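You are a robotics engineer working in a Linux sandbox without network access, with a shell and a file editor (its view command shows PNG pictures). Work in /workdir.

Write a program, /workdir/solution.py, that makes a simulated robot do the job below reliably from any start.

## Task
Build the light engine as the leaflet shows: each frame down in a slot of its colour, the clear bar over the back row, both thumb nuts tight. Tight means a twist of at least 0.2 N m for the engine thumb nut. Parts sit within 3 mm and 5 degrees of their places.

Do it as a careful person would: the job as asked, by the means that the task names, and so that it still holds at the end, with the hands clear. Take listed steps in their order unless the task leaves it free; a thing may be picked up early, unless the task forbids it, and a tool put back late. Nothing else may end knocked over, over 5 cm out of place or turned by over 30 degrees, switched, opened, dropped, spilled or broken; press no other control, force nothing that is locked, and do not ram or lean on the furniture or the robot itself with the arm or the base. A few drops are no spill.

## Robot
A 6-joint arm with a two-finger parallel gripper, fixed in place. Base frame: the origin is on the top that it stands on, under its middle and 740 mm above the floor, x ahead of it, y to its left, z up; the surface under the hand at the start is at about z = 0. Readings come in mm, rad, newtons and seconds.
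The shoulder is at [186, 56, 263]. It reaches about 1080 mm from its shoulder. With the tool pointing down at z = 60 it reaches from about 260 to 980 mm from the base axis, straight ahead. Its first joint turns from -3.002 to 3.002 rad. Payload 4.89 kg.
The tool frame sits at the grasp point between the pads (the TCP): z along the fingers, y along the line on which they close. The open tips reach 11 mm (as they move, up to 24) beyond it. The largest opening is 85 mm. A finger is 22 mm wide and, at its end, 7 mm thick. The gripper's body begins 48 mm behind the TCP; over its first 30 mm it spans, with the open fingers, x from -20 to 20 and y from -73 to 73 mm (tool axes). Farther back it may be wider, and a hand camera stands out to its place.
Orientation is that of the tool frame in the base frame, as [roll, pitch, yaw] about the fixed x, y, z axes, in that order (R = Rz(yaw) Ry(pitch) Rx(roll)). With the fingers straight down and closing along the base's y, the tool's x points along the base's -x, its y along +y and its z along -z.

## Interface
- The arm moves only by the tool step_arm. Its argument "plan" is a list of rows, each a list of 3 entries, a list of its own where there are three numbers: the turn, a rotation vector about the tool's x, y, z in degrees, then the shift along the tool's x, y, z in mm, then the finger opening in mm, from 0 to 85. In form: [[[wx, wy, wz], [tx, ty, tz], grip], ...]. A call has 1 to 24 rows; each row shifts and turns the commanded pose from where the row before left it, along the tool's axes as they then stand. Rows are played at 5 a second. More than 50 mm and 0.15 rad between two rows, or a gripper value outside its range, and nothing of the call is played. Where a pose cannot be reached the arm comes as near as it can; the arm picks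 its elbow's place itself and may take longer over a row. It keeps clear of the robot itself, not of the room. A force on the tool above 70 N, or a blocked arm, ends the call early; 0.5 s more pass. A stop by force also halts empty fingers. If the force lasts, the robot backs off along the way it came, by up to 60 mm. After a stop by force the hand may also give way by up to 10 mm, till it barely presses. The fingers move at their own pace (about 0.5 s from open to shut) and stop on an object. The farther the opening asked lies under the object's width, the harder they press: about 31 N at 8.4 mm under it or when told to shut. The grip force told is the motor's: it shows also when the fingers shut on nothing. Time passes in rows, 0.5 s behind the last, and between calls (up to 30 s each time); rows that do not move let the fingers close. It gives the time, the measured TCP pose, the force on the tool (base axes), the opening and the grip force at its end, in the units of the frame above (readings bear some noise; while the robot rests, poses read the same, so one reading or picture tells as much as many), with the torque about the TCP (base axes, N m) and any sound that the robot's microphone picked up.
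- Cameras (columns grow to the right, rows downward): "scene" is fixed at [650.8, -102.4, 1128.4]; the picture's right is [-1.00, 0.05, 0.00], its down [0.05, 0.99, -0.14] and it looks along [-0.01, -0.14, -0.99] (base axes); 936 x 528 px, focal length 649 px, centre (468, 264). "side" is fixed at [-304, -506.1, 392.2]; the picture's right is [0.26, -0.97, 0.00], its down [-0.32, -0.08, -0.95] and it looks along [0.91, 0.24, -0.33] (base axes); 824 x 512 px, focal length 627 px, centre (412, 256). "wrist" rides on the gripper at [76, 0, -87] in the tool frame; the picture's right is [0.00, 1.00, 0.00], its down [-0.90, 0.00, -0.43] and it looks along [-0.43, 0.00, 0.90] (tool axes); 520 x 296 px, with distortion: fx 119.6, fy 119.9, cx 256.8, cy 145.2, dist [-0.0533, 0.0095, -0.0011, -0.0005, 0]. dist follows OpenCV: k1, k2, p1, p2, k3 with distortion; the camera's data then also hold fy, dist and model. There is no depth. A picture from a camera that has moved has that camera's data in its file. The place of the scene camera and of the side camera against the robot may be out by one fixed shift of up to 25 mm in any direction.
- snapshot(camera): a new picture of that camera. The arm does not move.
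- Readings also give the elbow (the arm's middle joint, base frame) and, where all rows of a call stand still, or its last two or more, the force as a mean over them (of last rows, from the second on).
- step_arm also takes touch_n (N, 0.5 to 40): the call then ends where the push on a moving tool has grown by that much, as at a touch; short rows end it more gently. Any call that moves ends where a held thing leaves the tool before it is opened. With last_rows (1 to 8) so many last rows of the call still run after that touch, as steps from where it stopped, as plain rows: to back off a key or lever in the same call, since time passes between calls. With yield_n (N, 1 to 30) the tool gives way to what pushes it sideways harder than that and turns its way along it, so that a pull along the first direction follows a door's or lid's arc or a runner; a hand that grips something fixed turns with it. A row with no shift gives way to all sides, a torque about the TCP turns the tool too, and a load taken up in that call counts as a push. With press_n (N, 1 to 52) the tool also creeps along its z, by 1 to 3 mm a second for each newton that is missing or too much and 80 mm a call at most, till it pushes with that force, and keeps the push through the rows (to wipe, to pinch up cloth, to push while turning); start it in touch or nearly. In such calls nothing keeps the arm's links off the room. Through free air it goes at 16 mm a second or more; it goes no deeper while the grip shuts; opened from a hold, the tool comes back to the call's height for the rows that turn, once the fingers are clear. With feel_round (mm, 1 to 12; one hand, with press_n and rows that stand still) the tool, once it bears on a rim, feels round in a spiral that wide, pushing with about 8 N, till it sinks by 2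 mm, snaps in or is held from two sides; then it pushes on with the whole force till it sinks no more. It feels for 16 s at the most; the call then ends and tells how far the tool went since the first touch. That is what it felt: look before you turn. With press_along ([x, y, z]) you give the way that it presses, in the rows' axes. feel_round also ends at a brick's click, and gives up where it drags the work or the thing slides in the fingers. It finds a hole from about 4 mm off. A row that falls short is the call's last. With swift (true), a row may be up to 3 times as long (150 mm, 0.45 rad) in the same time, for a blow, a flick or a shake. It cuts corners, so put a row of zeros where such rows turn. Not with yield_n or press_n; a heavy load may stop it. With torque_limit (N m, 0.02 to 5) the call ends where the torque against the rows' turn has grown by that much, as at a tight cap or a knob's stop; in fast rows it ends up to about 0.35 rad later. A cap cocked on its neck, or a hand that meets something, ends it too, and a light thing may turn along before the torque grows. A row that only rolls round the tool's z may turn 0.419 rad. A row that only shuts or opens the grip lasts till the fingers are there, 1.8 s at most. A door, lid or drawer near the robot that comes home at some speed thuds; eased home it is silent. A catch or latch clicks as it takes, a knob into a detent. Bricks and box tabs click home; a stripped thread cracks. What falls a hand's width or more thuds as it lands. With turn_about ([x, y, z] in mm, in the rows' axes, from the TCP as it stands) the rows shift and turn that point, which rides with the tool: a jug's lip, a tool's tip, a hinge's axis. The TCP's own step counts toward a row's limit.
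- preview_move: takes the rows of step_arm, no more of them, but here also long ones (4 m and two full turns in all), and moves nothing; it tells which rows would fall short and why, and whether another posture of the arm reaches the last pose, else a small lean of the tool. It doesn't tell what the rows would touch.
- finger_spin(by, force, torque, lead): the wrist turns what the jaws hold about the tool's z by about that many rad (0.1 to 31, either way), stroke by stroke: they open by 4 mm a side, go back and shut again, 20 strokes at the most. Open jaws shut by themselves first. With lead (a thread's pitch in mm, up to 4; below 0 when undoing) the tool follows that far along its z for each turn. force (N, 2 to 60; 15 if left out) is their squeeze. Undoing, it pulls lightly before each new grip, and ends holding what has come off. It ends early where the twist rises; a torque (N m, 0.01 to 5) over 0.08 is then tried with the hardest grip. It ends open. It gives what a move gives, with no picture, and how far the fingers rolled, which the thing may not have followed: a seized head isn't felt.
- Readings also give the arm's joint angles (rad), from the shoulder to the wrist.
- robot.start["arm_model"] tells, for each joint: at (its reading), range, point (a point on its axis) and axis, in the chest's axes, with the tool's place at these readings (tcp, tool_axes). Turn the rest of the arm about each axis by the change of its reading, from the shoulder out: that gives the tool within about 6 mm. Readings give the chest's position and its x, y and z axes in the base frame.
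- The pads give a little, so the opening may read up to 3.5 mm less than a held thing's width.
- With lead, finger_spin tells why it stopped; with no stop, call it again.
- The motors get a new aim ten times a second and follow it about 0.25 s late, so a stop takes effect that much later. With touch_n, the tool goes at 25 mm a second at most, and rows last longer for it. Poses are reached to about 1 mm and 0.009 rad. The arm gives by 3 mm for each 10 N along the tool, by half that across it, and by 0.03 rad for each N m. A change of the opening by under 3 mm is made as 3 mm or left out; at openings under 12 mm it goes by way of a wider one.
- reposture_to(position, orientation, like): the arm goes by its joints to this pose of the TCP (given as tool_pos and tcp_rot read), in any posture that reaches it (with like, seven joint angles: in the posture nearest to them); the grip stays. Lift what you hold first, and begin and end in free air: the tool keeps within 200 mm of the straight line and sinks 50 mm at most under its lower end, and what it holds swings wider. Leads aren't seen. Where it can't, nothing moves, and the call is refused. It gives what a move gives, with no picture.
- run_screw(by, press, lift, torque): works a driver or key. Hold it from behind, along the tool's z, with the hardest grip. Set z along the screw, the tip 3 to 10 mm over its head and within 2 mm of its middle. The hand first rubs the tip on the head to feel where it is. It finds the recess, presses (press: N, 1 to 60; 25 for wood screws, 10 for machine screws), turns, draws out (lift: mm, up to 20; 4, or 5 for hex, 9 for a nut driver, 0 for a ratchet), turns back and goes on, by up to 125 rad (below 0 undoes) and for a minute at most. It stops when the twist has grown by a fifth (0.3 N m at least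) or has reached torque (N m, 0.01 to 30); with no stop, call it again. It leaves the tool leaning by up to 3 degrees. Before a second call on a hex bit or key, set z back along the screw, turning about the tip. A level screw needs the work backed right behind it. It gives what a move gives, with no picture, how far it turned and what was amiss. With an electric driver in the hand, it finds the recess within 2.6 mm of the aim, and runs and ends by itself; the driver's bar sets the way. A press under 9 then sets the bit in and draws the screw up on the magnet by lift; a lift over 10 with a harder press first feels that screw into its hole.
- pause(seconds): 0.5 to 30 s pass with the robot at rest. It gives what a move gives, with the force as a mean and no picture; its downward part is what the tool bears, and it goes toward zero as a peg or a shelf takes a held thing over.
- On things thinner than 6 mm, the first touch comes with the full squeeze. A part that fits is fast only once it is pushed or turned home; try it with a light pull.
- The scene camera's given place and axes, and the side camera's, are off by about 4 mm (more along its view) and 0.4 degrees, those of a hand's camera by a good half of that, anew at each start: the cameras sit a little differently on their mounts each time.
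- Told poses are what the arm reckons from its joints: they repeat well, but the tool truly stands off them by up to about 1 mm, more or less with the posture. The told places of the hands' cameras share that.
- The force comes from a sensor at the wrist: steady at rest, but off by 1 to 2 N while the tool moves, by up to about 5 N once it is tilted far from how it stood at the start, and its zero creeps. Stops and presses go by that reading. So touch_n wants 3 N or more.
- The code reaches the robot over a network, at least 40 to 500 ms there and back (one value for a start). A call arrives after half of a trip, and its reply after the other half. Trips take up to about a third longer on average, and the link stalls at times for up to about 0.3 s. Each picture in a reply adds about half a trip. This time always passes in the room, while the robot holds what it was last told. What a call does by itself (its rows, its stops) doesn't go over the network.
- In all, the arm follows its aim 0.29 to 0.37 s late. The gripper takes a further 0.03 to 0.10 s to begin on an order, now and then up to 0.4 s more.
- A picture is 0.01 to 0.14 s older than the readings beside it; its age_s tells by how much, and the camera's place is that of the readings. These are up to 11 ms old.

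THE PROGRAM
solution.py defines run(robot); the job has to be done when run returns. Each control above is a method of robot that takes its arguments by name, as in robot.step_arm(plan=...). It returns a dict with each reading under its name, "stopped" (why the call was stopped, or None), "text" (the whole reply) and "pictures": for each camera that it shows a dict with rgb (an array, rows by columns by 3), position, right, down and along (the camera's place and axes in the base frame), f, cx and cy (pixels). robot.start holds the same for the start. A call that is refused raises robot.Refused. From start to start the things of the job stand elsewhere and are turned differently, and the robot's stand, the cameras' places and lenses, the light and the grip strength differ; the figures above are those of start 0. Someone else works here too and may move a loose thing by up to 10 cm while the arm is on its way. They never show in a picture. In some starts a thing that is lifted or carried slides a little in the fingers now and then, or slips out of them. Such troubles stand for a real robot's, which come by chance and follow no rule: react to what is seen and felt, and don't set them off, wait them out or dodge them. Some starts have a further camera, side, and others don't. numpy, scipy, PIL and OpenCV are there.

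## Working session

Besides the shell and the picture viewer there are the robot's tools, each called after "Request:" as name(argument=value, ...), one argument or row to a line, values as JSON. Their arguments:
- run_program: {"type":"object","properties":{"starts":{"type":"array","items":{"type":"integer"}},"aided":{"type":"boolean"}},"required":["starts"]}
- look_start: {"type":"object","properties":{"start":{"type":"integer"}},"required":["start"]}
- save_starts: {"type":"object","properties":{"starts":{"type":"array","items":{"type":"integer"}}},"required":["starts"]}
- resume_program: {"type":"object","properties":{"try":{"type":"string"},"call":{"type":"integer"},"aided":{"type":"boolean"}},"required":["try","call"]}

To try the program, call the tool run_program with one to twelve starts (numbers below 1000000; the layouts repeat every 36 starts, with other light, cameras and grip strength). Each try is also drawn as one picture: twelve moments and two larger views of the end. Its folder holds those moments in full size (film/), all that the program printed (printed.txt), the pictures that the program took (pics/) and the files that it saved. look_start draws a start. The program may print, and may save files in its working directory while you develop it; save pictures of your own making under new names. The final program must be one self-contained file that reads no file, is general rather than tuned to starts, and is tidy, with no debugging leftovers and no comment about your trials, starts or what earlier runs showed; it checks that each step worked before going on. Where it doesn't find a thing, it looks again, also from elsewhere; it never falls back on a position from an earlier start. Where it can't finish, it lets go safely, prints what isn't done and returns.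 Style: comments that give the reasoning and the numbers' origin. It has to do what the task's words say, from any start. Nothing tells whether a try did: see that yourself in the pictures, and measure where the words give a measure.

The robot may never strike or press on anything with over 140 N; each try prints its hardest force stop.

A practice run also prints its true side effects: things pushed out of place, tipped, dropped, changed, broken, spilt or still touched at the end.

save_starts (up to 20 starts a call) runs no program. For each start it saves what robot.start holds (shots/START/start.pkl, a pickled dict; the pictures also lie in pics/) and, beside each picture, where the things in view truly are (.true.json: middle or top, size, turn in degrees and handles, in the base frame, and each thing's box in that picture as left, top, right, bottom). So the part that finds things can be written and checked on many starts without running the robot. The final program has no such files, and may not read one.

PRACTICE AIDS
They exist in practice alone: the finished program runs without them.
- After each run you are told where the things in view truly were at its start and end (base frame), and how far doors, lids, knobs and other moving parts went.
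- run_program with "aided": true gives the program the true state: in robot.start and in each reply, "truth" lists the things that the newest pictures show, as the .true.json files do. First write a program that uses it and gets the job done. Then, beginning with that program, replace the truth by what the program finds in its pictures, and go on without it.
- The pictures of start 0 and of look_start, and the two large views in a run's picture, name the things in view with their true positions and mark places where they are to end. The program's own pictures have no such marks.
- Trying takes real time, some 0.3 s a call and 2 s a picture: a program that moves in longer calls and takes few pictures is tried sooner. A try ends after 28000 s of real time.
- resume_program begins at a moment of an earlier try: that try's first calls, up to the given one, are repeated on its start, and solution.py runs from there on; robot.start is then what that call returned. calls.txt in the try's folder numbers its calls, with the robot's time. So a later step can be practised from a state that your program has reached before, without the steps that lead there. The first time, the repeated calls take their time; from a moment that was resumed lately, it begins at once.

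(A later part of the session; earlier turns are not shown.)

```bash
cd /workdir && cat src/world.py src/fallen.py
```

```text
from models import *

# ---------------------------------------------------------------------------------------------
# What is known to stand where, and how near the robot comes to it.
# ---------------------------------------------------------------------------------------------

class Thing:
    def __init__(self, name, solids, T=None):
        self.name, self.solids, self.T = name, solids, T


class Part(Thing):
    """A loose part; T is None while it isn't known where it lies, and while it is in the hand."""

    def __init__(self, kind):
        super().__init__(kind.name, kind.solids)
        self.kind = kind
        self.last = None        # the point where it was lost
        self.rack = None        # the rack that it stands in
        self.tumbled = False    # it has fallen or been knocked, and may lie any way up
        self.fitted = False

    def middle(self):
        return apply(self.T, self.kind.centre)

    def lose(self, where, tumbled):
        self.T, self.last, self.rack, self.tumbled, self.fitted = None, where, None, tumbled, False


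class World:
    def __init__(self):
        self.engine, self.leaflet = Thing('engine', engine_shape()), Thing('leaflet', leaflet_shape())
        self.stand = Thing('stand', stand_shape(), pose())
        self.racks = [Thing('rack', rack_shape()) for _ in range(2)]
        frames, nut = {colour: frame_kind(colour) for colour, *_ in SLOTS}, nut_kind()
        # Each kind with its seat in the engine's frame, in the leaflet's order. The lens has its
        # flange in the guides at y = -36; a nut first rests 6 turns of 1 mm above the bar.
        self.steps = ([(prism_kind(), flat(-52, 0, DECK))] + [(frames[c], flat(x, y, DECK, turn)) for c, x, y, turn in SLOTS]
                      + [(fan_kind(), flat(113, 0, DECK)), (lens_kind(), flat(-52, -64, DECK)), (bar_kind(), flat(0, BACK_ROW, POST_TOP))]
                      + [(nut, flat(x, BACK_ROW, STUD_TOP - nut.entry)) for x in (-POST_X, POST_X)])
        self.parts = [Part(kind) for kind, _ in self.steps]
        self.bench = np.zeros((0, 2), np.float32)    # outline of the table top, as far as it has been seen

    def things(self, but=()):
        return [t for t in [self.engine, self.leaflet, self.stand] + self.racks + self.parts if t.T is not None and t not in but]

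    def bodies(self, but=()):
        return [(t.T, t.solids) for t in self.things(but)]

    def load_of(self, holder):
        """The parts that stand in a rack, or in the engine."""
        return [p for p in self.parts if p.rack is holder or (p.fitted and holder is self.engine)]

    def loaded(self, holder):
        """The solids of a rack or the engine together with its load, in its own frame."""
        return holder.solids + [s for p in self.load_of(holder) for s in placed(inv(holder.T) @ p.T, p.solids)]

    def move_rack(self, rack, T):
        for thing in self.load_of(rack):
            thing.T = T @ inv(rack.T) @ thing.T
        rack.T = T

    def empty_pockets(self):
        """Each as (rack, pose)."""
        return [(rack, rack.T @ P) for rack in self.racks for P in POCKETS
                if all(np.linalg.norm(p.T[:3, 3] - (rack.T @ P)[:3, 3]) > 10 for p in self.load_of(rack))]

    def near_engine(self, X):
        """The table reaches no farther from the engine, which is bolted to it."""
        local = apply(inv(self.engine.T), X)
        return (np.abs(local[..., 0]) < 690) & (np.abs(local[..., 1] + 40) < 430)

    def behind_leaflet(self, point):
        return self.leaflet.T is not None and np.all(np.abs(apply(inv(self.leaflet.T), point)[:2] - (0, 200)) < (230, 200))

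    def widen_bench(self, X):
        self.bench = cv2.convexHull(np.r_[self.bench, X[:, :2]].astype(np.float32))[:, 0]

    def on_bench(self, X, margin=0.0):
        inside = np.ones(np.shape(X)[:-1], bool)
        corners = cv2.approxPolyDP(self.bench, 5, True)[:, 0]
        for a, (dx, dy) in zip(corners, np.roll(corners, -1, 0) - corners):
            inside &= dx * (X[..., 1] - a[1]) - dy * (X[..., 0] - a[0]) > margin * np.hypot(dx, dy)
        return inside


def skyline(bodies, X):
    """The height of the known bodies over points (x, y) of the table."""
    top = np.zeros(X.shape[:-1], np.float32)
    above = np.concatenate([X, np.full(top.shape + (1,), 500.0)], -1)
    for M, solid in ((inv(T @ s.T), s) for T, solids in bodies for s in solids):
        near, hit, _ = cast(solid, np.moveaxis(apply(M, above), -1, 0), M[:3, :3] @ (1e-4, 2e-4, -1))
        top = np.where(hit, np.maximum(top, 500 - near), top)
    return top.astype(np.float32)


class Boxes:
    """Solids as arrays, for measuring gaps; a round one counts as the box that holds it."""

    def __init__(self, bodies):
        self.T = np.array([T @ s.T for T, solids in bodies for s in solids])
        self.half = np.array([s.half for _, solids in bodies for s in solids])

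    def distances(self, points):
        """From each point to each box."""
        local = np.einsum('pnk,nkj->pnj', points[:, None] - self.T[:, :3, 3], self.T[:, :3, :3])
        return np.linalg.norm(np.maximum(np.abs(local) - self.half, 0), axis=2)

    def gaps(self, other, T, far=30.0):
        """For each of the other boxes, moved by T, the gap to the nearest of these (separating axes), `far` at most."""
        B = T @ other.T
        j, i = np.nonzero(self.distances(B[:, :3, 3]) < np.linalg.norm(other.half, axis=1)[:, None] + far)
        gaps = np.full(len(B), float(far))
        if len(i):
            a, b = self.T[i, :3, :3].transpose(0, 2, 1), B[j, :3, :3].transpose(0, 2, 1)
            axes = np.concatenate([a, b, np.cross(a[:, :, None], b[:, None]).reshape(-1, 9, 3)], 1)
            apart = np.abs(axes @ (B[j, :3, 3] - self.T[i, :3, 3])[..., None])
            apart -= np.abs(axes @ a.transpose(0, 2, 1)) @ self.half[i, :, None] + np.abs(axes @ b.transpose(0, 2, 1)) @ other.half[j, :, None]
            length = np.linalg.norm(axes, axis=2)
            np.minimum.at(gaps, j, np.where(length > 0.01, apart[..., 0] / np.maximum(length, 0.01), -1e3).max(1))
        return gaps

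    def heights(self, T):
        """The lowest point of each box, moved by T."""
        B = T @ self.T
        return B[:, 2, 3] - (np.abs(B[:, 2, :3]) * self.half).sum(1)
from sight import *

# ---------------------------------------------------------------------------------------------
# Finding a part that has fallen: it may lie any way up, and on or against anything.
# ---------------------------------------------------------------------------------------------

@functools.lru_cache(None)
def points_of(kind):
    """A few hundred points that fill a part evenly, from its middle."""
    points, gap = [], min(kind.radius / 4, 14)
    for s, _ in telling(kind.solids):
        axes = [np.linspace(-1, 1, int(2 * h / gap + 1.5) + 1) for h in s.half]
        X = np.stack(np.meshgrid(*axes), -1).reshape(-1, 3)
        if s.round:
            X[:, :2] /= np.maximum(np.hypot(X[:, 0], X[:, 1]), 1)[:, None]
        points.append(apply(s.T, X * s.half))
    return np.concatenate(points) - kind.centre


class Volume:
    """The marks that several views give for a kind of part, summed at a grid of points over the table."""

    def __init__(self, kind, views, bodies, lo, hi, step):
        self.kind, self.step = kind, step
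        axes = [np.arange(a, b, step) for a, b in zip((*lo, step / 2), (*hi, 100))]
        self.X = np.stack(np.meshgrid(*axes, indexing='ij'), -1)
        self.top = skyline(bodies, self.X[:, :, 0, :2])
        rows = self.X.reshape(len(self.X), -1, 3)
        self.marks, self.seen = np.zeros((2,) + self.X.shape[:3], np.float32)
        for view in views:
            evidence = Evidence(view, bodies, anywhere=True)
            marks = np.max([evidence.marks(paint) for paint in {name for _, name in telling(kind.solids)}], 0)
            if step > 4:
                marks = cv2.dilate(marks, np.ones((3, 3), np.uint8))    # a thin part mustn't slip through a coarse grid
            clear = apply(inv(view.T), rows)[..., 2] < sample(view, rows, evidence.depth) + step
            self.marks += (clear * sample(view, rows, marks)).reshape(self.marks.shape)
            self.seen += (clear * sample(view, rows, evidence.counts)).reshape(self.marks.shape)

    def peaks(self, near):
        """The points round which the views agree best that there is such a part, best first."""
        height = self.X[..., 2] - cv2.dilate(self.top, np.ones((3, 3), np.uint8))[..., None]
        agreed = np.maximum(self.marks / (self.seen + 0.5) - 0.35, 0) * (height < 45)
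        size = min(self.kind.radius, 40) / 2 / self.step
        score = blur(agreed.sum(2).astype(np.float32), size)
        score /= 1 + (np.linalg.norm(self.X[:, :, 0, :2] - near[:2], axis=2) / 200) ** 2
        tops = np.argwhere((score == cv2.dilate(score, np.ones((9, 9), np.uint8))) & (score > 0.01))
        return [np.r_[self.X[i, j, 0, :2], min(self.top[i, j], 30) + 10] for i, j in sorted(tops, key=lambda t: -score[tuple(t)])]

    def landings(self, turns, count):
        """Lets the part down at every place of the grid, in each of the turns; gives the poses that
        cover most marks, no two alike."""
        points, (nx, ny, nz) = points_of(self.kind), self.marks.shape
        rim = int(self.kind.radius / self.step) + 2
        places = (np.arange(rim, nx - rim)[:, None] * ny + np.arange(rim, ny - rim)).ravel()
        # The grid is coarse, so a wall counts only from one step in.
        top, marks = cv2.erode(self.top, np.ones((3, 3), np.uint8)).ravel(), self.marks.reshape(-1, nz)
        found, poses = [], []
        for R in turns:
            d = points @ R.T
            cells = places[:, None] + np.round(d[:, :2] / self.step).astype(int) @ (ny, 1)
            z = (top[cells] - d[:, 2]).max(1)
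            score = marks[cells, np.clip((z[:, None] + d[:, 2]) / self.step, 0, nz - 1).astype(int)].mean(1)
            k = np.argmax(score)
            found.append((score[k], pose((*self.X[:, :, 0].reshape(-1, 3)[places[k], :2], z[k]), R) @ pose(-self.kind.centre)))
        for _, T in sorted(found, key=lambda f: -f[0]):
            if len(poses) < count and all(self.kind.apart(T, P) > self.kind.radius / 3 for P in poses):
                poses.append(T)
        return poses


def twins(kind, T):
    """The poses in which a part fills nearly the same room as at T, but lies another way round."""
    hull = points_of(kind) + kind.centre
    middle, size = (hull.min(0) + hull.max(0)) / 2, np.ptp(hull, axis=0)
    found = [T]
    for R in Rotation.create_group('O').as_matrix():
        P = T @ pose(middle, R) @ pose(-middle)
        if np.abs(np.abs(R) @ size - size).max() < 6.5 and all(kind.apart(P, Q) > 3 for Q in found):
            found.append(P)
    return found[1:]


def rested(kind, T, others):
    """T moved up or down to rest on what lies under it. What rises over a point by more than 4 mm stands beside it."""
    X = apply(T, points_of(kind) + kind.centre)
    sunk = skyline(others, X[:, :2]) - X[:, 2]
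    lowest = X[:, 2] < X[:, 2].min() + 2
    return lifted(T, sunk[(sunk < 0) | (lowest & (sunk < 4))].max(initial=-X[:, 2].min()))


def locate(kind, views, others, point, places):
    """The pose of a fallen part near a point, from close views. `places` are poses that it may have
    dropped into, such as pockets."""
    reach, step = 1.7 * kind.radius + 8, max(2.0, kind.radius / 30)
    volume = Volume(kind, views, others, point[:2] - reach, point[:2] + reach, step)
    level, free, guided = (6, 6, 0, 0, 0, 12), (6, 6, 3, 12, 12, 12), (1, 1, 1, 0, 0, 1)

    def settled(T, spread, softs):
        T = T if spread is guided else rested(kind, T, others)
        return fit(views, others, kind.solids, T, spread, pose(apply(T, kind.centre)), softs)[0], spread

    def ranked(tries):
        # Leaning has three more ways to suit the pictures than lying level, so it has to suit them clearly better.
        loss = misfit(views, others, kind.solids, [T for T, _ in tries] + [None])[:, 0]
        gain = (loss[-1] - loss[:-1]) * [0.88 if spread is free else 1.0 for _, spread in tries]
        return [tries[k] for k in np.argsort(-gain)]

    yaws = np.arange(0, 360, min(10, 250 / kind.radius))
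    tries = [(T, level) for T in volume.landings([rot_z(yaw) @ R for R in RESTS for yaw in yaws], 5)]
    tries += [(T, free) for T in volume.landings(Rotation.random(2500, random_state=0).as_matrix(), 8)]
    tries += [(T, guided) for T in places if np.linalg.norm((apply(T, kind.centre) - point)[:2]) < 45]
    tries = ranked([settled(T, spread, (3, 2, 2, 1)) for T, spread in tries])[:3]
    tries += [(P, spread) for T, spread in tries[:2] for P in twins(kind, T)]
    tries = ranked([settled(T, spread, (2, 1, 0.5, 0)) for T, spread in tries])
    T, spread = tries[0]
    if spread is free:
        # A lean of a few degrees may be none at all.
        up = T[2, :3]
        face = np.eye(3)[np.argmax(np.abs(up))] * np.sign(up[np.argmax(np.abs(up))])
        upright = T @ pose(kind.centre, rot(np.cross(face, up))) @ pose(-kind.centre)
        T, spread = ranked([settled(T, free, (0.5, 0, 0)), settled(upright, level, (1, 0.5, 0))])[0]
    return T
```

```bash
cd /workdir && cat src/eyes.py
```

```text
from fallen import *
from plan import *
from arm import *

# ---------------------------------------------------------------------------------------------
# Looking about.
# ---------------------------------------------------------------------------------------------

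class Failure(Exception):
    """The job can't be carried on."""


class Rig:
    """The arm with its cameras: moves along clear routes and takes pictures in true places."""

    def __init__(self, robot):
        self.robot, self.arm, self.world = robot, Arm(robot), World()
        self.kin = self.arm.kin
        self.planner = Planner(self.world, self.kin)
        self.mount = np.zeros(6)    # how the hand camera sits off its told place
        self.scene = None           # the true place of the scene camera
        self.held = self.G = None   # the part in the hand, and the tool's pose in that part's frame

    def view(self, camera='wrist'):
        view = View(self.robot.snapshot(camera=camera)['pictures'][camera])
        if camera == 'wrist':
            view.T = nudged(view.T, self.mount)
        elif self.scene is not None:
            view.T = self.scene
        arm = stand_shape() + [MAST] + [rod(*link) for link in self.kin.links(self.arm.T)]
        leave_out(view, [(self.arm.T, hand_shape(self.arm.width)), (pose(), arm)], 2 if camera == 'wrist' else 8)
        return view

    def picture(self, camera='wrist'):
        """A view for seeking things: its colours can be compared with PAINT, and the parts that are
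        printed on the leaflet don't count."""
        view, leaflet = self.view(camera), self.world.leaflet
        if leaflet.T is not None:
            leave_out(view, [(leaflet.T, leaflet.solids)], 3)
        balance(view, self.world)
        return view

    def body(self):
        """What rides on the wrist, in the tool frame."""
        if self.held:
            return Boxes([(pose(), hand_shape(self.arm.width)), (inv(self.G), self.held.solids)])
        return hand_boxes(round(min(max(self.arm.width, self.arm.opening), 85)))

    def travel(self, goal):
        """Goes to a pose by a clear route; False if there is none or the arm doesn't get there."""
        corners = self.planner.route(self.arm.T, goal, self.body(), self.planner.obstacles())
        if corners is None or not self.arm.allows(corners):
            return False
        for T in corners:
            if not self.arm.is_at(T, 1.5) and (self.arm.go(T, 30.0 if self.held else 45.0) or not self.arm.is_at(T, 6)):
                return False
        return True

    def yaws_from(self, yaw, count):
        """Sides spread evenly from `yaw`, those nearest to the camera's present one first."""
        return sorted(yaw + np.arange(count) * 360 / count, key=lambda y: -np.cos(np.radians(y - yaw_of(self.arm.T))))

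    def go_over(self, point, height, yaws, aside=0.0, tilt=0.0):
        """Brings the hand camera over a point, on the first side of `yaws` where there is room. With
        `aside` the fingers stay that far beyond the point, so that they don't hide it."""
        body, obstacles, found = self.body(), self.planner.obstacles(), []
        for (k, yaw), lean, dz in itertools.product(enumerate(yaws), (0, 20, -20, 40, -40), (0, 40, 100)):
            T = hand((point[0], point[1], 0), yaw, tilt + lean) @ pose((-aside, 0, -height - dz))
            if self.planner.is_free(T, body, obstacles, 12):
                found.append((k + abs(lean) / 10 + dz / 40, T))
        return any(self.travel(T) for _, T in sorted(found, key=lambda f: f[0])[:4])

    def look(self, *where):
        """A list with the picture from go_over's place, or an empty one if the hand can't get there."""
        return [self.picture()] if self.go_over(*where) else []


class Survey(Rig):
    """Finds out where everything stands."""

    def find_engine_in_scene(self):
        """The engine's rough pose. If the arm hides it, the arm swings aside at its present height."""
        for swing in (0.0, 0.5, -1.0):
            if swing:
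                self.arm.go(self.kin.from_wrist(self.kin.to_wrist(self.arm.T) + (swing, 0, 0, 0, 0, 0)), touch_n=5)
            view = self.view('scene')
            score, T = find_engine(view, flat(*ray_point(view, view.c, 0)[:2]), 400, range(0, 360, 4))
            if score > 0.6:
                self.world.engine.T = fit([view], [], self.world.engine.solids, T, (20, 20, 0, 0, 0, 5), softs=(3, 3, 2, 1))[0]
                return view
        raise Failure('the engine is not to be seen')

    def align(self, view):
        """Moves the scene camera's place until its picture agrees with where the engine is."""
        engine = self.world.engine
        seen = find_engine(view, engine.T, 40, (-2, 0, 2))[1]
        seen = fit([view], [], engine.solids, seen, (20, 20, 0, 0, 0, 5), softs=(3, 2))[0]
        view.T = engine.T @ inv(seen) @ view.T
        seen = fit([view], [], engine.solids, engine.T, (20, 20, 20, 0.5, 0.5, 0.5), view.T, (2, 1, 0.5, 0.5))[0]
        self.scene = view.T = engine.T @ inv(seen) @ view.T
        balance(view, self.world)
        self.world.leaflet.T = find_leaflet(view, self.world)

    def calibrate(self):
        """The engine, seen from four sides, gives both its own pose and the hand camera's true place."""
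        engine = self.world.engine
        views = [self.view() for yaw in self.yaws_from(yaw_of(engine.T), 4) if self.go_over(engine.T[:3, 3], 130, [yaw, yaw + 30, yaw - 30])]
        if len(views) < 3:
            raise Failure('the hand camera cannot be brought over the engine')
        # The tall posts can mislead the correlation in one view, so all start from the median.
        rough = nudged(engine.T, np.median([offset(engine.T, find_engine(v, engine.T, 48, range(-4, 5, 2))[1]) for v in views], axis=0))
        engine.T, seen = fit(views, [], engine.solids, rough, (10, 10, 0, 0, 0, 3), softs=(3, 2, 1.5))[0], []
        for view in views:
            T = fit([view], [], engine.solids, engine.T, (5, 5, 3, 0.5, 0.5, 1), softs=(2, 1.5, 1))[0]
            T, (match,) = fit([view], [], engine.solids, T, (20, 20, 20, 5, 5, 5), softs=(1, 0.5, 0, 0))
            # Beyond the picture's own scatter, told tool poses are off by some 0.2 mm and 0.04 degrees.
            scatter = 9 * np.linalg.inv(match.normal()[0]) + np.diag([0.2 ** 2] * 3 + [0.0007 ** 2] * 3)
            seen.append((view.T, inv(T) @ view.T, np.linalg.cholesky(np.linalg.inv(scatter)).T))

        def misses(x):
            T = engine.T @ flat(x[6], x[7], 0, x[8])
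            return np.concatenate([firm @ offset(T @ local, nudged(told, x[:6])) for told, local, firm in seen] + [x[:3] / 3, x[3:6] / 0.006])

        x = least_squares(misses, np.zeros(9), x_scale='jac', loss='cauchy', f_scale=2.0).x
        self.mount, engine.T = x[:6], engine.T @ flat(x[6], x[7], 0, x[8])
        for view in views:
            view.T = nudged(view.T, self.mount)
        return views

    def sweep(self, near):
        """Ever more views: from both sides of a point, then from all round the engine. Each comes with one
        by the scene camera, since the arm now hides another part of the table."""
        across = self.arm.T[:3, 1] * (70, 70, 0)
        around = apply(self.world.engine.T, [(x, y, 0) for x in (-380, 0, 380) for y in (-260, 40)])
        for point in [near + across, near - across] + sorted(around, key=lambda p: np.linalg.norm(p - near)):
            yield self.look(point, 140, self.yaws_from(yaw_of(self.arm.T), 4), 20) + [self.picture('scene')]

    def unplaced(self):
        """The things that should stand upright on the table, but it isn't known where."""
        parts = [p for p in self.world.parts if not (p.tumbled or p is self.held or p.name in FRAME_COLOURS)]
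        return [t for t in self.world.racks + parts if t.T is None]

    def note(self, view):
        """Enters those of them that a view shows."""
        for thing, T in spot(view, self.world, self.unplaced()).items():
            thing.T = T

    def refresh(self, view, point):
        """Settles the upright parts on the table round a point, and looks for those that have been moved."""
        world = self.world
        for part in world.parts:
            if part.T is None or part.rack or part.fitted or part.tumbled or np.linalg.norm(part.middle() - point) > 110 + part.kind.radius:
                continue
            others = world.bodies([part])
            shape = Silhouette(part.solids, [Evidence(view, others)])
            T = shape.climb(part.T, (4, 4, 0, 0, 0, 4))
            inside, marks = next(shape.draw(T, 0))
            if shape.share(T) > 0.6:
                part.T = fit([view], others, part.solids, T, (4, 4, 0, 0, 0, 6))[0]
            elif marks[inside].sum() < -0.3 * inside.sum():
                part.lose(part.middle(), tumbled=False)
        if self.unplaced():
            self.note(view)

    def rack_views(self, rack):
        """One view over each half of a rack, with the fingers beside it, so that all frames show their tops."""
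        yaws = self.yaws_from(yaw_of(rack.T), 2)
        yaws += [yaw + turn for yaw in yaws for turn in (40, -40)]
        return [view for y in (-70, 70) for view in self.look(apply(rack.T, (0, y, 0)), 100, yaws, 45)]

    def fit_rack(self, rack, solids, views):
        """The pose of a rack. Its pockets repeat every 36 mm, so the fit starts from several places along it."""
        others = self.world.bodies([rack] + self.world.load_of(rack))
        tries = [fit(views, others, solids, rack.T @ flat(0, y), (10, 10, 0, 0, 0, 4), softs=(4, 3, 2, 1))[0] for y in range(-36, 37, 18)]
        T = tries[np.argmin(misfit(views, others, solids, tries)[:, 0])]
        return fit(views, others, solids, T, (3, 3, 0, 0, 0, 1), softs=(1, 0.5, 0))

    def read_racks(self):
        """Reads the colour of each frame's top, and shares the leaflet's colours out among the pockets."""
        frames = [Solid(s.paint.replace('white', str(k)), P @ s.T, 2 * s.half) for k, P in enumerate(POCKETS) for s in frame_shape('white')]
        pockets = []
        for rack in self.world.racks:
            views = self.rack_views(rack)
            if not views:
                raise Failure('the hand camera cannot be brought over a rack')
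            rack.T, matches = self.fit_rack(rack, rack.solids + frames, views)
            pockets += [(rack, P, top_colour(matches, str(k))) for k, P in enumerate(POCKETS)]
        parts = [p for p in self.world.parts if p.name in FRAME_COLOURS]
        for i, j in zip(*linear_sum_assignment([[colour_miss(colour, p.name) for p in parts] for *_, colour in pockets])):
            rack, P, _ = pockets[i]
            parts[j].rack, parts[j].T = rack, rack.T @ P

    def survey(self):
        world = self.world
        scene = self.find_engine_in_scene()
        self.align(scene)
        views = self.calibrate()
        self.align(scene)
        if world.leaflet.T is not None:
            world.leaflet.T = fit(views + [scene], world.bodies([world.leaflet]), world.leaflet.solids, world.leaflet.T,
                                  (15, 15, 0, 0, 0, 4), softs=(3, 2, 1.5, 1))[0]
        self.note(scene)
        sweep = self.sweep(apply(world.engine.T, (0, -100, 0)))
        while self.unplaced() and (views := next(sweep, None)):
            for view in views[::-1]:
                self.note(view)
        if any(rack.T is None for rack in world.racks):
            raise Failure('a rack of frames is not to be seen')
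        self.read_racks()
        for part in self.unplaced():
            part.lose(world.engine.T[:3, 3], tumbled=False)

    def settle_rack(self, rack, views):
        """Racks stand loose and shift a little as frames are drawn or dropped."""
        world = self.world
        others = world.bodies([rack] + world.load_of(rack))
        world.move_rack(rack, fit(views, others, world.loaded(rack), rack.T, (3, 3, 0, 0, 0, 1), softs=(2, 1, 0.5))[0])

    def find_rack(self, rack):
        """Finds a rack that may have been moved, with all that stands in it."""
        world = self.world
        ghost = Thing('loaded rack', world.loaded(rack))
        for view in itertools.chain.from_iterable(itertools.islice(self.sweep(rack.T[:3, 3]), 3)):
            found = spot(view, world, [ghost], [rack] + world.load_of(rack))
            if found and np.linalg.norm(found[ghost][:3, 3] - rack.T[:3, 3]) < 130:
                world.move_rack(rack, min((found[ghost] @ S for S in HALF_TURN), key=lambda T: np.linalg.norm(offset(rack.T, T)[3:])))
                break
        world.move_rack(rack, self.fit_rack(rack, ghost.solids, self.rack_views(rack))[0])

    def examine(self, part, point):
        """Looks closely at a point from three sides, and enters the part if it lies there."""
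        world, kind = self.world, part.kind
        height = 45 + max(kind.radius, point[2])
        views = [view for yaw in self.yaws_from(yaw_of(self.arm.T), 3) for view in self.look(point, height, [yaw, yaw + 30, yaw - 30], 30, -15)]
        if len(views) < 2:
            return False
        for rack in world.racks:
            if np.linalg.norm(rack.T[:3, 3] - point) < 170:
                self.settle_rack(rack, views)
        pockets = world.empty_pockets() if part.name in FRAME_COLOURS else []
        seats = [world.engine.T @ seat for k, seat in world.steps if k is kind or (pockets and k.name in FRAME_COLOURS)]
        T = locate(kind, views, world.bodies(), point, [P for _, P in pockets] + seats)
        if presence(views, world.bodies(), part.solids, T) < 0.45:
            return False
        part.T, part.tumbled = T, True
        part.rack = next((rack for rack, P in pockets if kind.apart(T, P) < 3), None)
        return True

    def search(self, part):
        """Finds a part that has fallen or isn't where it was."""
        world, views, tried = self.world, [], []
        self.arm.grip(85)
        for station, new in enumerate(self.sweep(part.last)):
            views += new
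            for view in new:
                self.refresh(view, part.last)
            if part.T is not None:
                return
            if station > 0:
                volume = Volume(part.kind, views, world.bodies(), world.bench.min(0), world.bench.max(0), 5.0)
                fresh = [p for p in volume.peaks(part.last)
                         if not world.behind_leaflet(p) and all(np.linalg.norm((p - q)[:2]) > 25 for q in tried)]
                for point in fresh[:2]:
                    tried.append(point)
                    if self.examine(part, point):
                        return
        raise Failure(f'the {part.name} part is not to be found')
```

```bash
cd /workdir && cat src/sight.py
```

```text
from world import *

# ---------------------------------------------------------------------------------------------
# Finding things in pictures.
# ---------------------------------------------------------------------------------------------

# Colours as they look once a picture is balanced so that the table has its own.
PAINT = {name: np.array(rgb, np.float32) for name, rgb in {
    'table': (150, 175, 152), 'plate': (140, 140, 146), 'deck': (98, 98, 101), 'label': (185, 185, 178),
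    'guide': (28, 29, 28), 'stud': (120, 120, 120), 'red': (135, 55, 52), 'green': (62, 110, 68), 'blue': (52, 72, 122),
    'brown': (88, 73, 64), 'yellow': (215, 185, 78), 'purple': (120, 88, 160), 'orange': (205, 118, 66),
    'teal': (70, 148, 143), 'pink': (186, 128, 142), 'white': (187, 192, 181)}.items()}
TABLE = PAINT['table']
FRAME_COLOURS = tuple(sorted({colour for colour, *_ in SLOTS}))


def whole(view):
    return 0, 0, view.w, view.h


def ground(view, z=0.0):
    """Where the ray of each pixel meets the height z; far away for rays that don't point down."""
    x, y = view.rays(1)
    d = np.dstack([x, y, np.ones_like(x)]) @ view.T[:3, :3].T
    return view.T[:3, 3] + d * ((z - view.T[2, 3]) / np.minimum(d[..., 2:], -1e-3))


def off_colour(image, colour, dim, bright):
    """How far pixels are from a colour that may be lit more or less brightly."""
    light = (image * colour).sum(-1) / np.maximum((colour * colour).sum(-1), 1.0)
    return np.linalg.norm(image - np.clip(light, dim, bright)[..., None] * colour, axis=-1)


def balance(view, world):
    """Evens out colour cast, exposure and uneven light, by the table's colour round each pixel, and
    adds the bare table that shows to what is known of its extent."""
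    floor = ground(view)
    bare = world.near_engine(floor) & (view.valid > 0) & (render(view, world.bodies(), whole(view), 1)[0] == 0)
    soft = blur(view.rgb, 0.7)
    tone = np.median(soft[bare], axis=0)
    weight = (bare & (off_colour(soft, tone, 0.75, 1.3) < 8)).astype(np.float32)
    local = (smooth(soft * weight[..., None], 24) + 0.01 * tone) / (smooth(weight, 24)[..., None] + 0.01)
    view.rgb = view.rgb * TABLE / local
    world.widen_bench(floor[cv2.erode(weight, np.ones((9, 9), np.uint8)) > 0])
    view.bench = world.on_bench(floor)


def strange(view, bodies):
    """For each pixel, from 0 to 1: it shows something that is neither the table nor one of the bodies."""
    label, depth, faces, _ = render(view, bodies, whole(view), 1)
    image, weight = blur(view.rgb, 0.6), view.valid + 1e-3
    for _ in range(2):
        sums = np.stack([np.bincount(label.ravel(), (image[..., c] * weight).ravel(), len(faces)) for c in range(3)], 1)
        colours = (sums / (np.bincount(label.ravel(), weight.ravel(), len(faces))[:, None] + 1e-6)).astype(np.float32)
        colours[0] = TABLE
        weight = view.valid / (1 + ((image - colours[label]) ** 2).sum(2) / 30 ** 2) + 1e-3
    # The table's hue is true to 2 levels and shadows take up to a quarter of its light; painted
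    # and shiny things vary more.
    bare = cv2.erode((label == 0).astype(np.uint8), np.ones((3, 3), np.uint8)) > 0
    expected = blur(colours[label], 1.0)
    odd = np.where(bare, off_colour(image, expected, 0.72, 1.2) / 5 - 1, off_colour(image, expected, 0.65, 1.5) / 10 - 1.2)
    return np.clip(odd, 0, 1), label, depth


def likeness(view, paint):
    """For each pixel, from 0 to 1: its colour could be that paint's."""
    image = blur(view.rgb, 0.6)
    brass = np.clip((image[..., 0] - image[..., 2]) / (image[..., 0] + 20) * 6 - 1, 0, 1) * (image[..., 0] > 0.9 * image[..., 1])
    black = np.clip((95 - image.max(2)) / 20, 0, 1)
    if paint in FRAME_COLOURS:
        # Faces that the lamps don't reach are darker and lack a white sheen of some 30 levels.
        off = np.minimum(off_colour(image, PAINT[paint], 0.6, 1.4), off_colour(image, PAINT[paint] - 30, 0.25, 1.3))
        return np.clip(2 - off / (5 + 0.035 * image.sum(2)), 0, 1)
    return {'brass': brass, 'black': black, 'flange': 1 - black}.get(paint, 1 - brass)


def telling(solids):
    """The solids whose look can be foretold, each with the name that likeness() knows its paint by."""
    named = [(s, s.paint.strip('.')) for s in solids]
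    return [(s, name if name in FRAME_COLOURS + ('brass', 'black', 'flange') else 'grey')
            for s, name in named if name not in ('pane', 'label', 'hole', 'ribbon')]


class Evidence:
    """What a view shows beyond the known bodies. Unless the thing sought may lie anywhere, only the bare table counts."""

    def __init__(self, view, bodies, anywhere=False):
        self.view, self.known = view, {}
        self.odd, label, self.depth = strange(view, bodies)
        self.bare = cv2.erode((label == 0).astype(np.uint8), np.ones((3, 3), np.uint8)) > 0
        self.counts = view.valid * (view.bench | (label > 0) if anywhere else view.bench & self.bare)

    def marks(self, paint):
        """+1 where a thing of that paint shows, -1 where it surely isn't, 0 where nothing can be told."""
        if paint not in self.known:
            like = likeness(self.view, paint)
            self.known[paint] = (self.odd * like - np.where(self.bare, 1 - self.odd * (1 + like) / 2, (1 - self.odd) * (1 - like))) * self.counts
        return self.known[paint]

    def strike(self, T, solids):
        """A thing has been found here, so these pixels tell nothing more."""
        covered = (render(self.view, [(T, solids)], whole(self.view), 1)[0] > 0).astype(np.uint8)
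        self.counts, self.known = self.counts * (1 - cv2.dilate(covered, np.ones((3, 3), np.uint8))), {}


class Silhouette:
    """Compares a shape's outline, paint by paint, with the evidence of one or more views."""

    def __init__(self, solids, evidence):
        solids, names = zip(*telling(solids))
        paints = sorted(set(names))
        shapes = [outline(s) for s in solids]
        self.points, self.ends = np.concatenate(shapes), np.cumsum([len(s) for s in shapes])[:-1]
        self.middles, self.codes = np.array([s.T[:3, 3] for s in solids]), [paints.index(n) + 1 for n in names]
        self.centre = (self.points.min(0) + self.points.max(0)) / 2
        self.views = [e.view for e in evidence]
        self.marks = [np.array([np.max([e.marks(p) for p in paints], 0)] + [e.marks(p) for p in paints]) for e in evidence]

    def draw(self, T, margin):
        """For each view: which pixels the shape covers, and the marks there (outside it, those of any of its paints)."""
        for view, marks in zip(self.views, self.marks):
            uv = view.project(apply(T, self.points))
            x0, y0 = np.clip(uv.min(0) - margin, 0, (view.w - 1, view.h - 1)).astype(int)
            x1, y1 = np.clip(uv.max(0) + margin + 2, (x0 + 1, y0 + 1), (view.w, view.h)).astype(int)
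            mask = np.zeros((y1 - y0, x1 - x0), np.uint8)
            shapes = np.split(np.round(8 * (uv - (x0, y0))).astype(np.int32), self.ends)
            for k in np.argsort(-np.linalg.norm(apply(T, self.middles) - view.T[:3, 3], axis=1)):
                cv2.fillConvexPoly(mask, cv2.convexHull(shapes[k]), self.codes[k], shift=3)
            yield mask > 0, np.choose(mask, marks[:, y0:y1, x0:x1])

    def gain(self, T):
        return sum(float(marks[inside].sum()) for inside, marks in self.draw(T, 0))

    def share(self, T):
        """From 0 to 1: the outline is filled, and nothing is left over round it."""
        good = bad = 0.0
        for inside, marks in self.draw(T, 6):
            far, near = (cv2.dilate(inside.astype(np.uint8), np.ones((k, k), np.uint8)) for k in (11, 3))
            good += np.maximum(marks[inside], 0).sum()
            bad += (0.5 - np.minimum(marks[inside], 0.5)).sum() / 1.5 + np.maximum(marks[far > near], 0).sum()
        return good / (good + bad + 5)

    def climb(self, T, steps, rounds=3):
        """Moves T uphill by ever smaller steps: shifts (mm) along the base axes and turns (degrees) about them."""
        best, moves = self.gain(T), np.diag(steps)[np.flatnonzero(steps)]
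        for _ in range(rounds):
            for _ in range(12):
                middle = apply(T, self.centre)
                tries = [pose(middle + d[:3], rot(np.radians(d[3:]))) @ pose(-middle) @ T for d in np.r_[moves, -moves]]
                gains = [self.gain(t) for t in tries]
                if max(gains) <= best:
                    break
                best, T = max(gains), tries[int(np.argmax(gains))]
            moves = moves / 2
        return T

    def patches(self, k=0):
        """The marked patches of a view: (pixel at the middle, count of pixels)."""
        _, _, stats, middles = cv2.connectedComponentsWithStats((self.marks[k][0] > 0.3).astype(np.uint8))
        return [(m, s[cv2.CC_STAT_AREA]) for m, s in zip(middles[1:], stats[1:]) if s[cv2.CC_STAT_AREA] >= 20]

    def standing(self, pixel, yaws):
        """The upright pose on the table, near a pixel of the first view, whose outline fits best: (share, pose)."""
        middle = ray_point(self.views[0], pixel, self.centre[2])
        tries = sorted((pose(middle, rot_z(yaw)) @ pose(-self.centre) for yaw in yaws), key=self.gain)[-3:]
        step = max(4.0, np.ptp(self.points, axis=0).max() / 25)
        T = max((self.climb(T, (step, step, 0, 0, 0, 8)) for T in tries), key=self.gain)
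        return self.share(T), T


def fit(views, others, solids, T, spread, pivot=None, softs=(1.5, 1, 0.5, 0, 0), margin=8):
    """Moves a body from T until its drawing matches the views. `spread` is how far it may be off (mm and
    degrees) along and about the axes of `pivot`. Gives the pose and the last Match of each view."""
    start = pose(T[:3, 3]) if pivot is None else pivot
    shape, P = placed(inv(start) @ T, solids), start
    firm = np.diag(1 / (np.maximum(spread, 1e-3) * ([1.0] * 3 + [np.pi / 180] * 3)) ** 2)
    for soften in softs:
        H, g, matches = firm.copy(), -firm @ offset(start, P), []
        for view in views:
            window = view.window(P, shape, margin + 2 * soften)
            if min(window[2] - window[0], window[3] - window[1]) > 8:
                matches.append(Match(view, [(P, shape)] + others, window, 2 if soften > 1 else 3, soften))
                h, b = matches[-1].normal(0)
                H, g = H + h / 9, g + b / 9    # neighbouring pixels err alike, so about one in nine counts
        P = nudged(P, np.linalg.solve(H, g))
    return P @ inv(start) @ T, matches


def misfit(views, others, solids, poses, margin=4):
    """For each pose of a body, how much of the views is left unexplained, and on how many pixels it
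    shows; all are judged on the same pixels. A pose of None leaves the body out."""
    results = np.zeros((len(poses), 2))
    for view in views:
        window = view.window(pose(), [s for T in poses if T is not None for s in placed(T, solids)], margin)
        if min(window[2] - window[0], window[3] - window[1]) > 8:
            for row, T in zip(results, poses):
                match = Match(view, [(pose(), []) if T is None else (T, solids)] + others, window, 2)
                row += match.loss, match.pixels_of(0)
    return results


def presence(views, others, solids, T):
    """What a body explains in the views, for each of its pixels: 0.5 or more where it really is, and
    about 0 or less where it isn't. What is clear shows too faintly to count."""
    (there, pixels), (gone, _) = misfit(views, others, [s for s in solids if s.paint != 'clear'], [T, None], 3)
    return (gone - there) / (pixels + 20)


def sample(view, X, image):
    uv = view.project(X).astype(np.float32)
    return cv2.remap(image, uv[..., 0], uv[..., 1], cv2.INTER_LINEAR)


def find_engine(view, around, reach, turns):
    """Correlates the engine's plan with the picture laid flat on the deck's height; gives (score, pose)."""
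    step, half = 4.0, np.array([188, 112])
    X = np.dstack(np.meshgrid(*(np.arange(-h, h + 0.1, step / 3) for h in half), [0.0]))
    plan = np.tile(TABLE, X.shape[:2] + (1,))
    for s in sorted(engine_shape(), key=lambda s: s.T[2, 3] + s.half[2]):
        plan[np.all(np.abs(apply(inv(s.T), X)[..., :2]) < s.half[:2], axis=2)] = PAINT[s.paint.strip('.')]
    plan = blur(plan, 2)[::3, ::3]
    xs, ys = (np.arange(-h - reach, h + reach + 0.1, step) for h in half)
    X, image, found = np.dstack(np.meshgrid(xs, ys, [DECK])), blur(view.rgb, 1.0), []
    image[view.valid == 0] = image.mean((0, 1))
    for turn in turns:
        T = around @ flat(0, 0, 0, turn)
        _, score, _, (i, j) = cv2.minMaxLoc(cv2.matchTemplate(sample(view, apply(T, X), image), plan, cv2.TM_CCOEFF_NORMED))
        found.append((score, T @ flat(xs[i] + half[0], ys[j] + half[1])))
    return max(found, key=lambda f: f[0])


def ray_point(view, pixel, z):
    x, y = (r[int(round(pixel[1])), int(round(pixel[0]))] for r in view.rays(1))
    d = view.T[:3, :3] @ (x, y, 1)
    return view.T[:3, 3] + d * (z - view.T[2, 3]) / min(d[2], -1e-3)


def spot(view, world, wanted, but=()):
    """Looks for things that stand upright on the bare table; the best match takes its patch, then the
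    next best. Gives their poses. True matches share 0.7 or more of their outline with the marks."""
    evidence = Evidence(view, world.bodies(but))
    found, tried, left = {}, {}, list(wanted)
    while left:
        offers = []
        for thing in {t.name: t for t in reversed(left)}.values():
            solids = thing.solids + [box('grey', (-18, 18), (P[1, 3] - 3, P[1, 3] + 3), (6, 46)) for P in POCKETS if thing.name == 'rack']
            shape = Silhouette(solids, [evidence])
            for pixel, count in shape.patches():
                key = (thing.name, count, *pixel)
                if key not in tried:
                    size = next(shape.draw(flat(*ray_point(view, pixel, 10)[:2]), 0))[0].sum()
                    if 0.3 * size < count < 25 * size:
                        tried[key] = shape.standing(pixel, range(0, {'nut': 1, 'lens': 360}.get(thing.name, 180), 15))
                if key in tried:
                    offers.append((*tried[key], thing, solids))
        share, T, thing, solids = max(offers, key=lambda offer: offer[0], default=(0, None, None, None))
        if share < 0.68:
            break
        found[thing] = T
        left.remove(thing)
        evidence.strike(T, solids)
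    return found


def find_leaflet(view, world):
    """The leaflet stands on the table behind the engine; None if it doesn't show there."""
    shape = Silhouette(world.leaflet.solids, [Evidence(view, world.bodies([world.leaflet]))])
    tries = [world.engine.T @ flat(x, y, 0, yaw) for x in range(-200, 201, 50) for y in range(110, 300, 40) for yaw in (-15, 0, 15)]
    T = shape.climb(max(tries, key=shape.gain), (24, 24, 0, 0, 0, 6), 5)
    inside, marks = next(shape.draw(T, 0))
    return T if (marks[inside] > 0).sum() > 0.6 * (marks[inside] != 0).sum() + 200 else None


def top_colour(matches, paint):
    """The mean colour that Matches found on their first body's top faces of one paint."""
    faces = [(m.area[k], m.colours[k]) for m in matches for k, face in enumerate(m.faces) if face == (0, paint, 2)]
    return sum((area * colour for area, colour in faces), np.zeros(3)) / (sum(area for area, _ in faces) + 1e-6)


def colour_miss(colour, name):
    """How far a colour is from a paint, for its brightness."""
    return off_colour(colour, PAINT[name], 0.55, 1.45) / (20 + np.linalg.norm(colour))


def label_side(view, T):
    """Along which way of the fan's y its label faces: -1 or 1, or 0 if the view shows neither hub well.
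    The label reads about 130 and the bare hub about 15."""
    eye = apply(inv(T), view.T[:3, 3]) - (0, 0, 20)
    side = np.sign(eye[1])
    hub = apply(T, [[(x, 6 * side, 20 + z) for x in (-3, 0, 3)] for z in (-3, 0, 3)])
    if abs(eye[1]) < 0.3 * np.linalg.norm(eye) or sample(view, hub, view.valid).min() < 1:
        return 0
    return side if sample(view, hub, view.rgb).mean() > 60 else -side


def rod(a, b, radius):
    z = (b - a) / np.linalg.norm(b - a)
    x = np.cross(z, np.eye(3)[np.argmin(np.abs(z))])
    x /= np.linalg.norm(x)
    return Solid('arm.', pose((a + b) / 2, np.c_[x, np.cross(z, x), z]), (2 * radius, 2 * radius, np.linalg.norm(b - a) + 1.6 * radius), True)


def leave_out(view, bodies, grow):
    """From now on the pixels that show these bodies don't count, nor `grow` pixels round them."""
    hidden = (render(view, bodies, whole(view), 1)[0] > 0).astype(np.uint8)
    view.valid = view.valid * (1 - cv2.dilate(hidden, cv2.getStructuringElement(cv2.MORPH_ELLIPSE, (2 * grow + 1,) * 2)))
```

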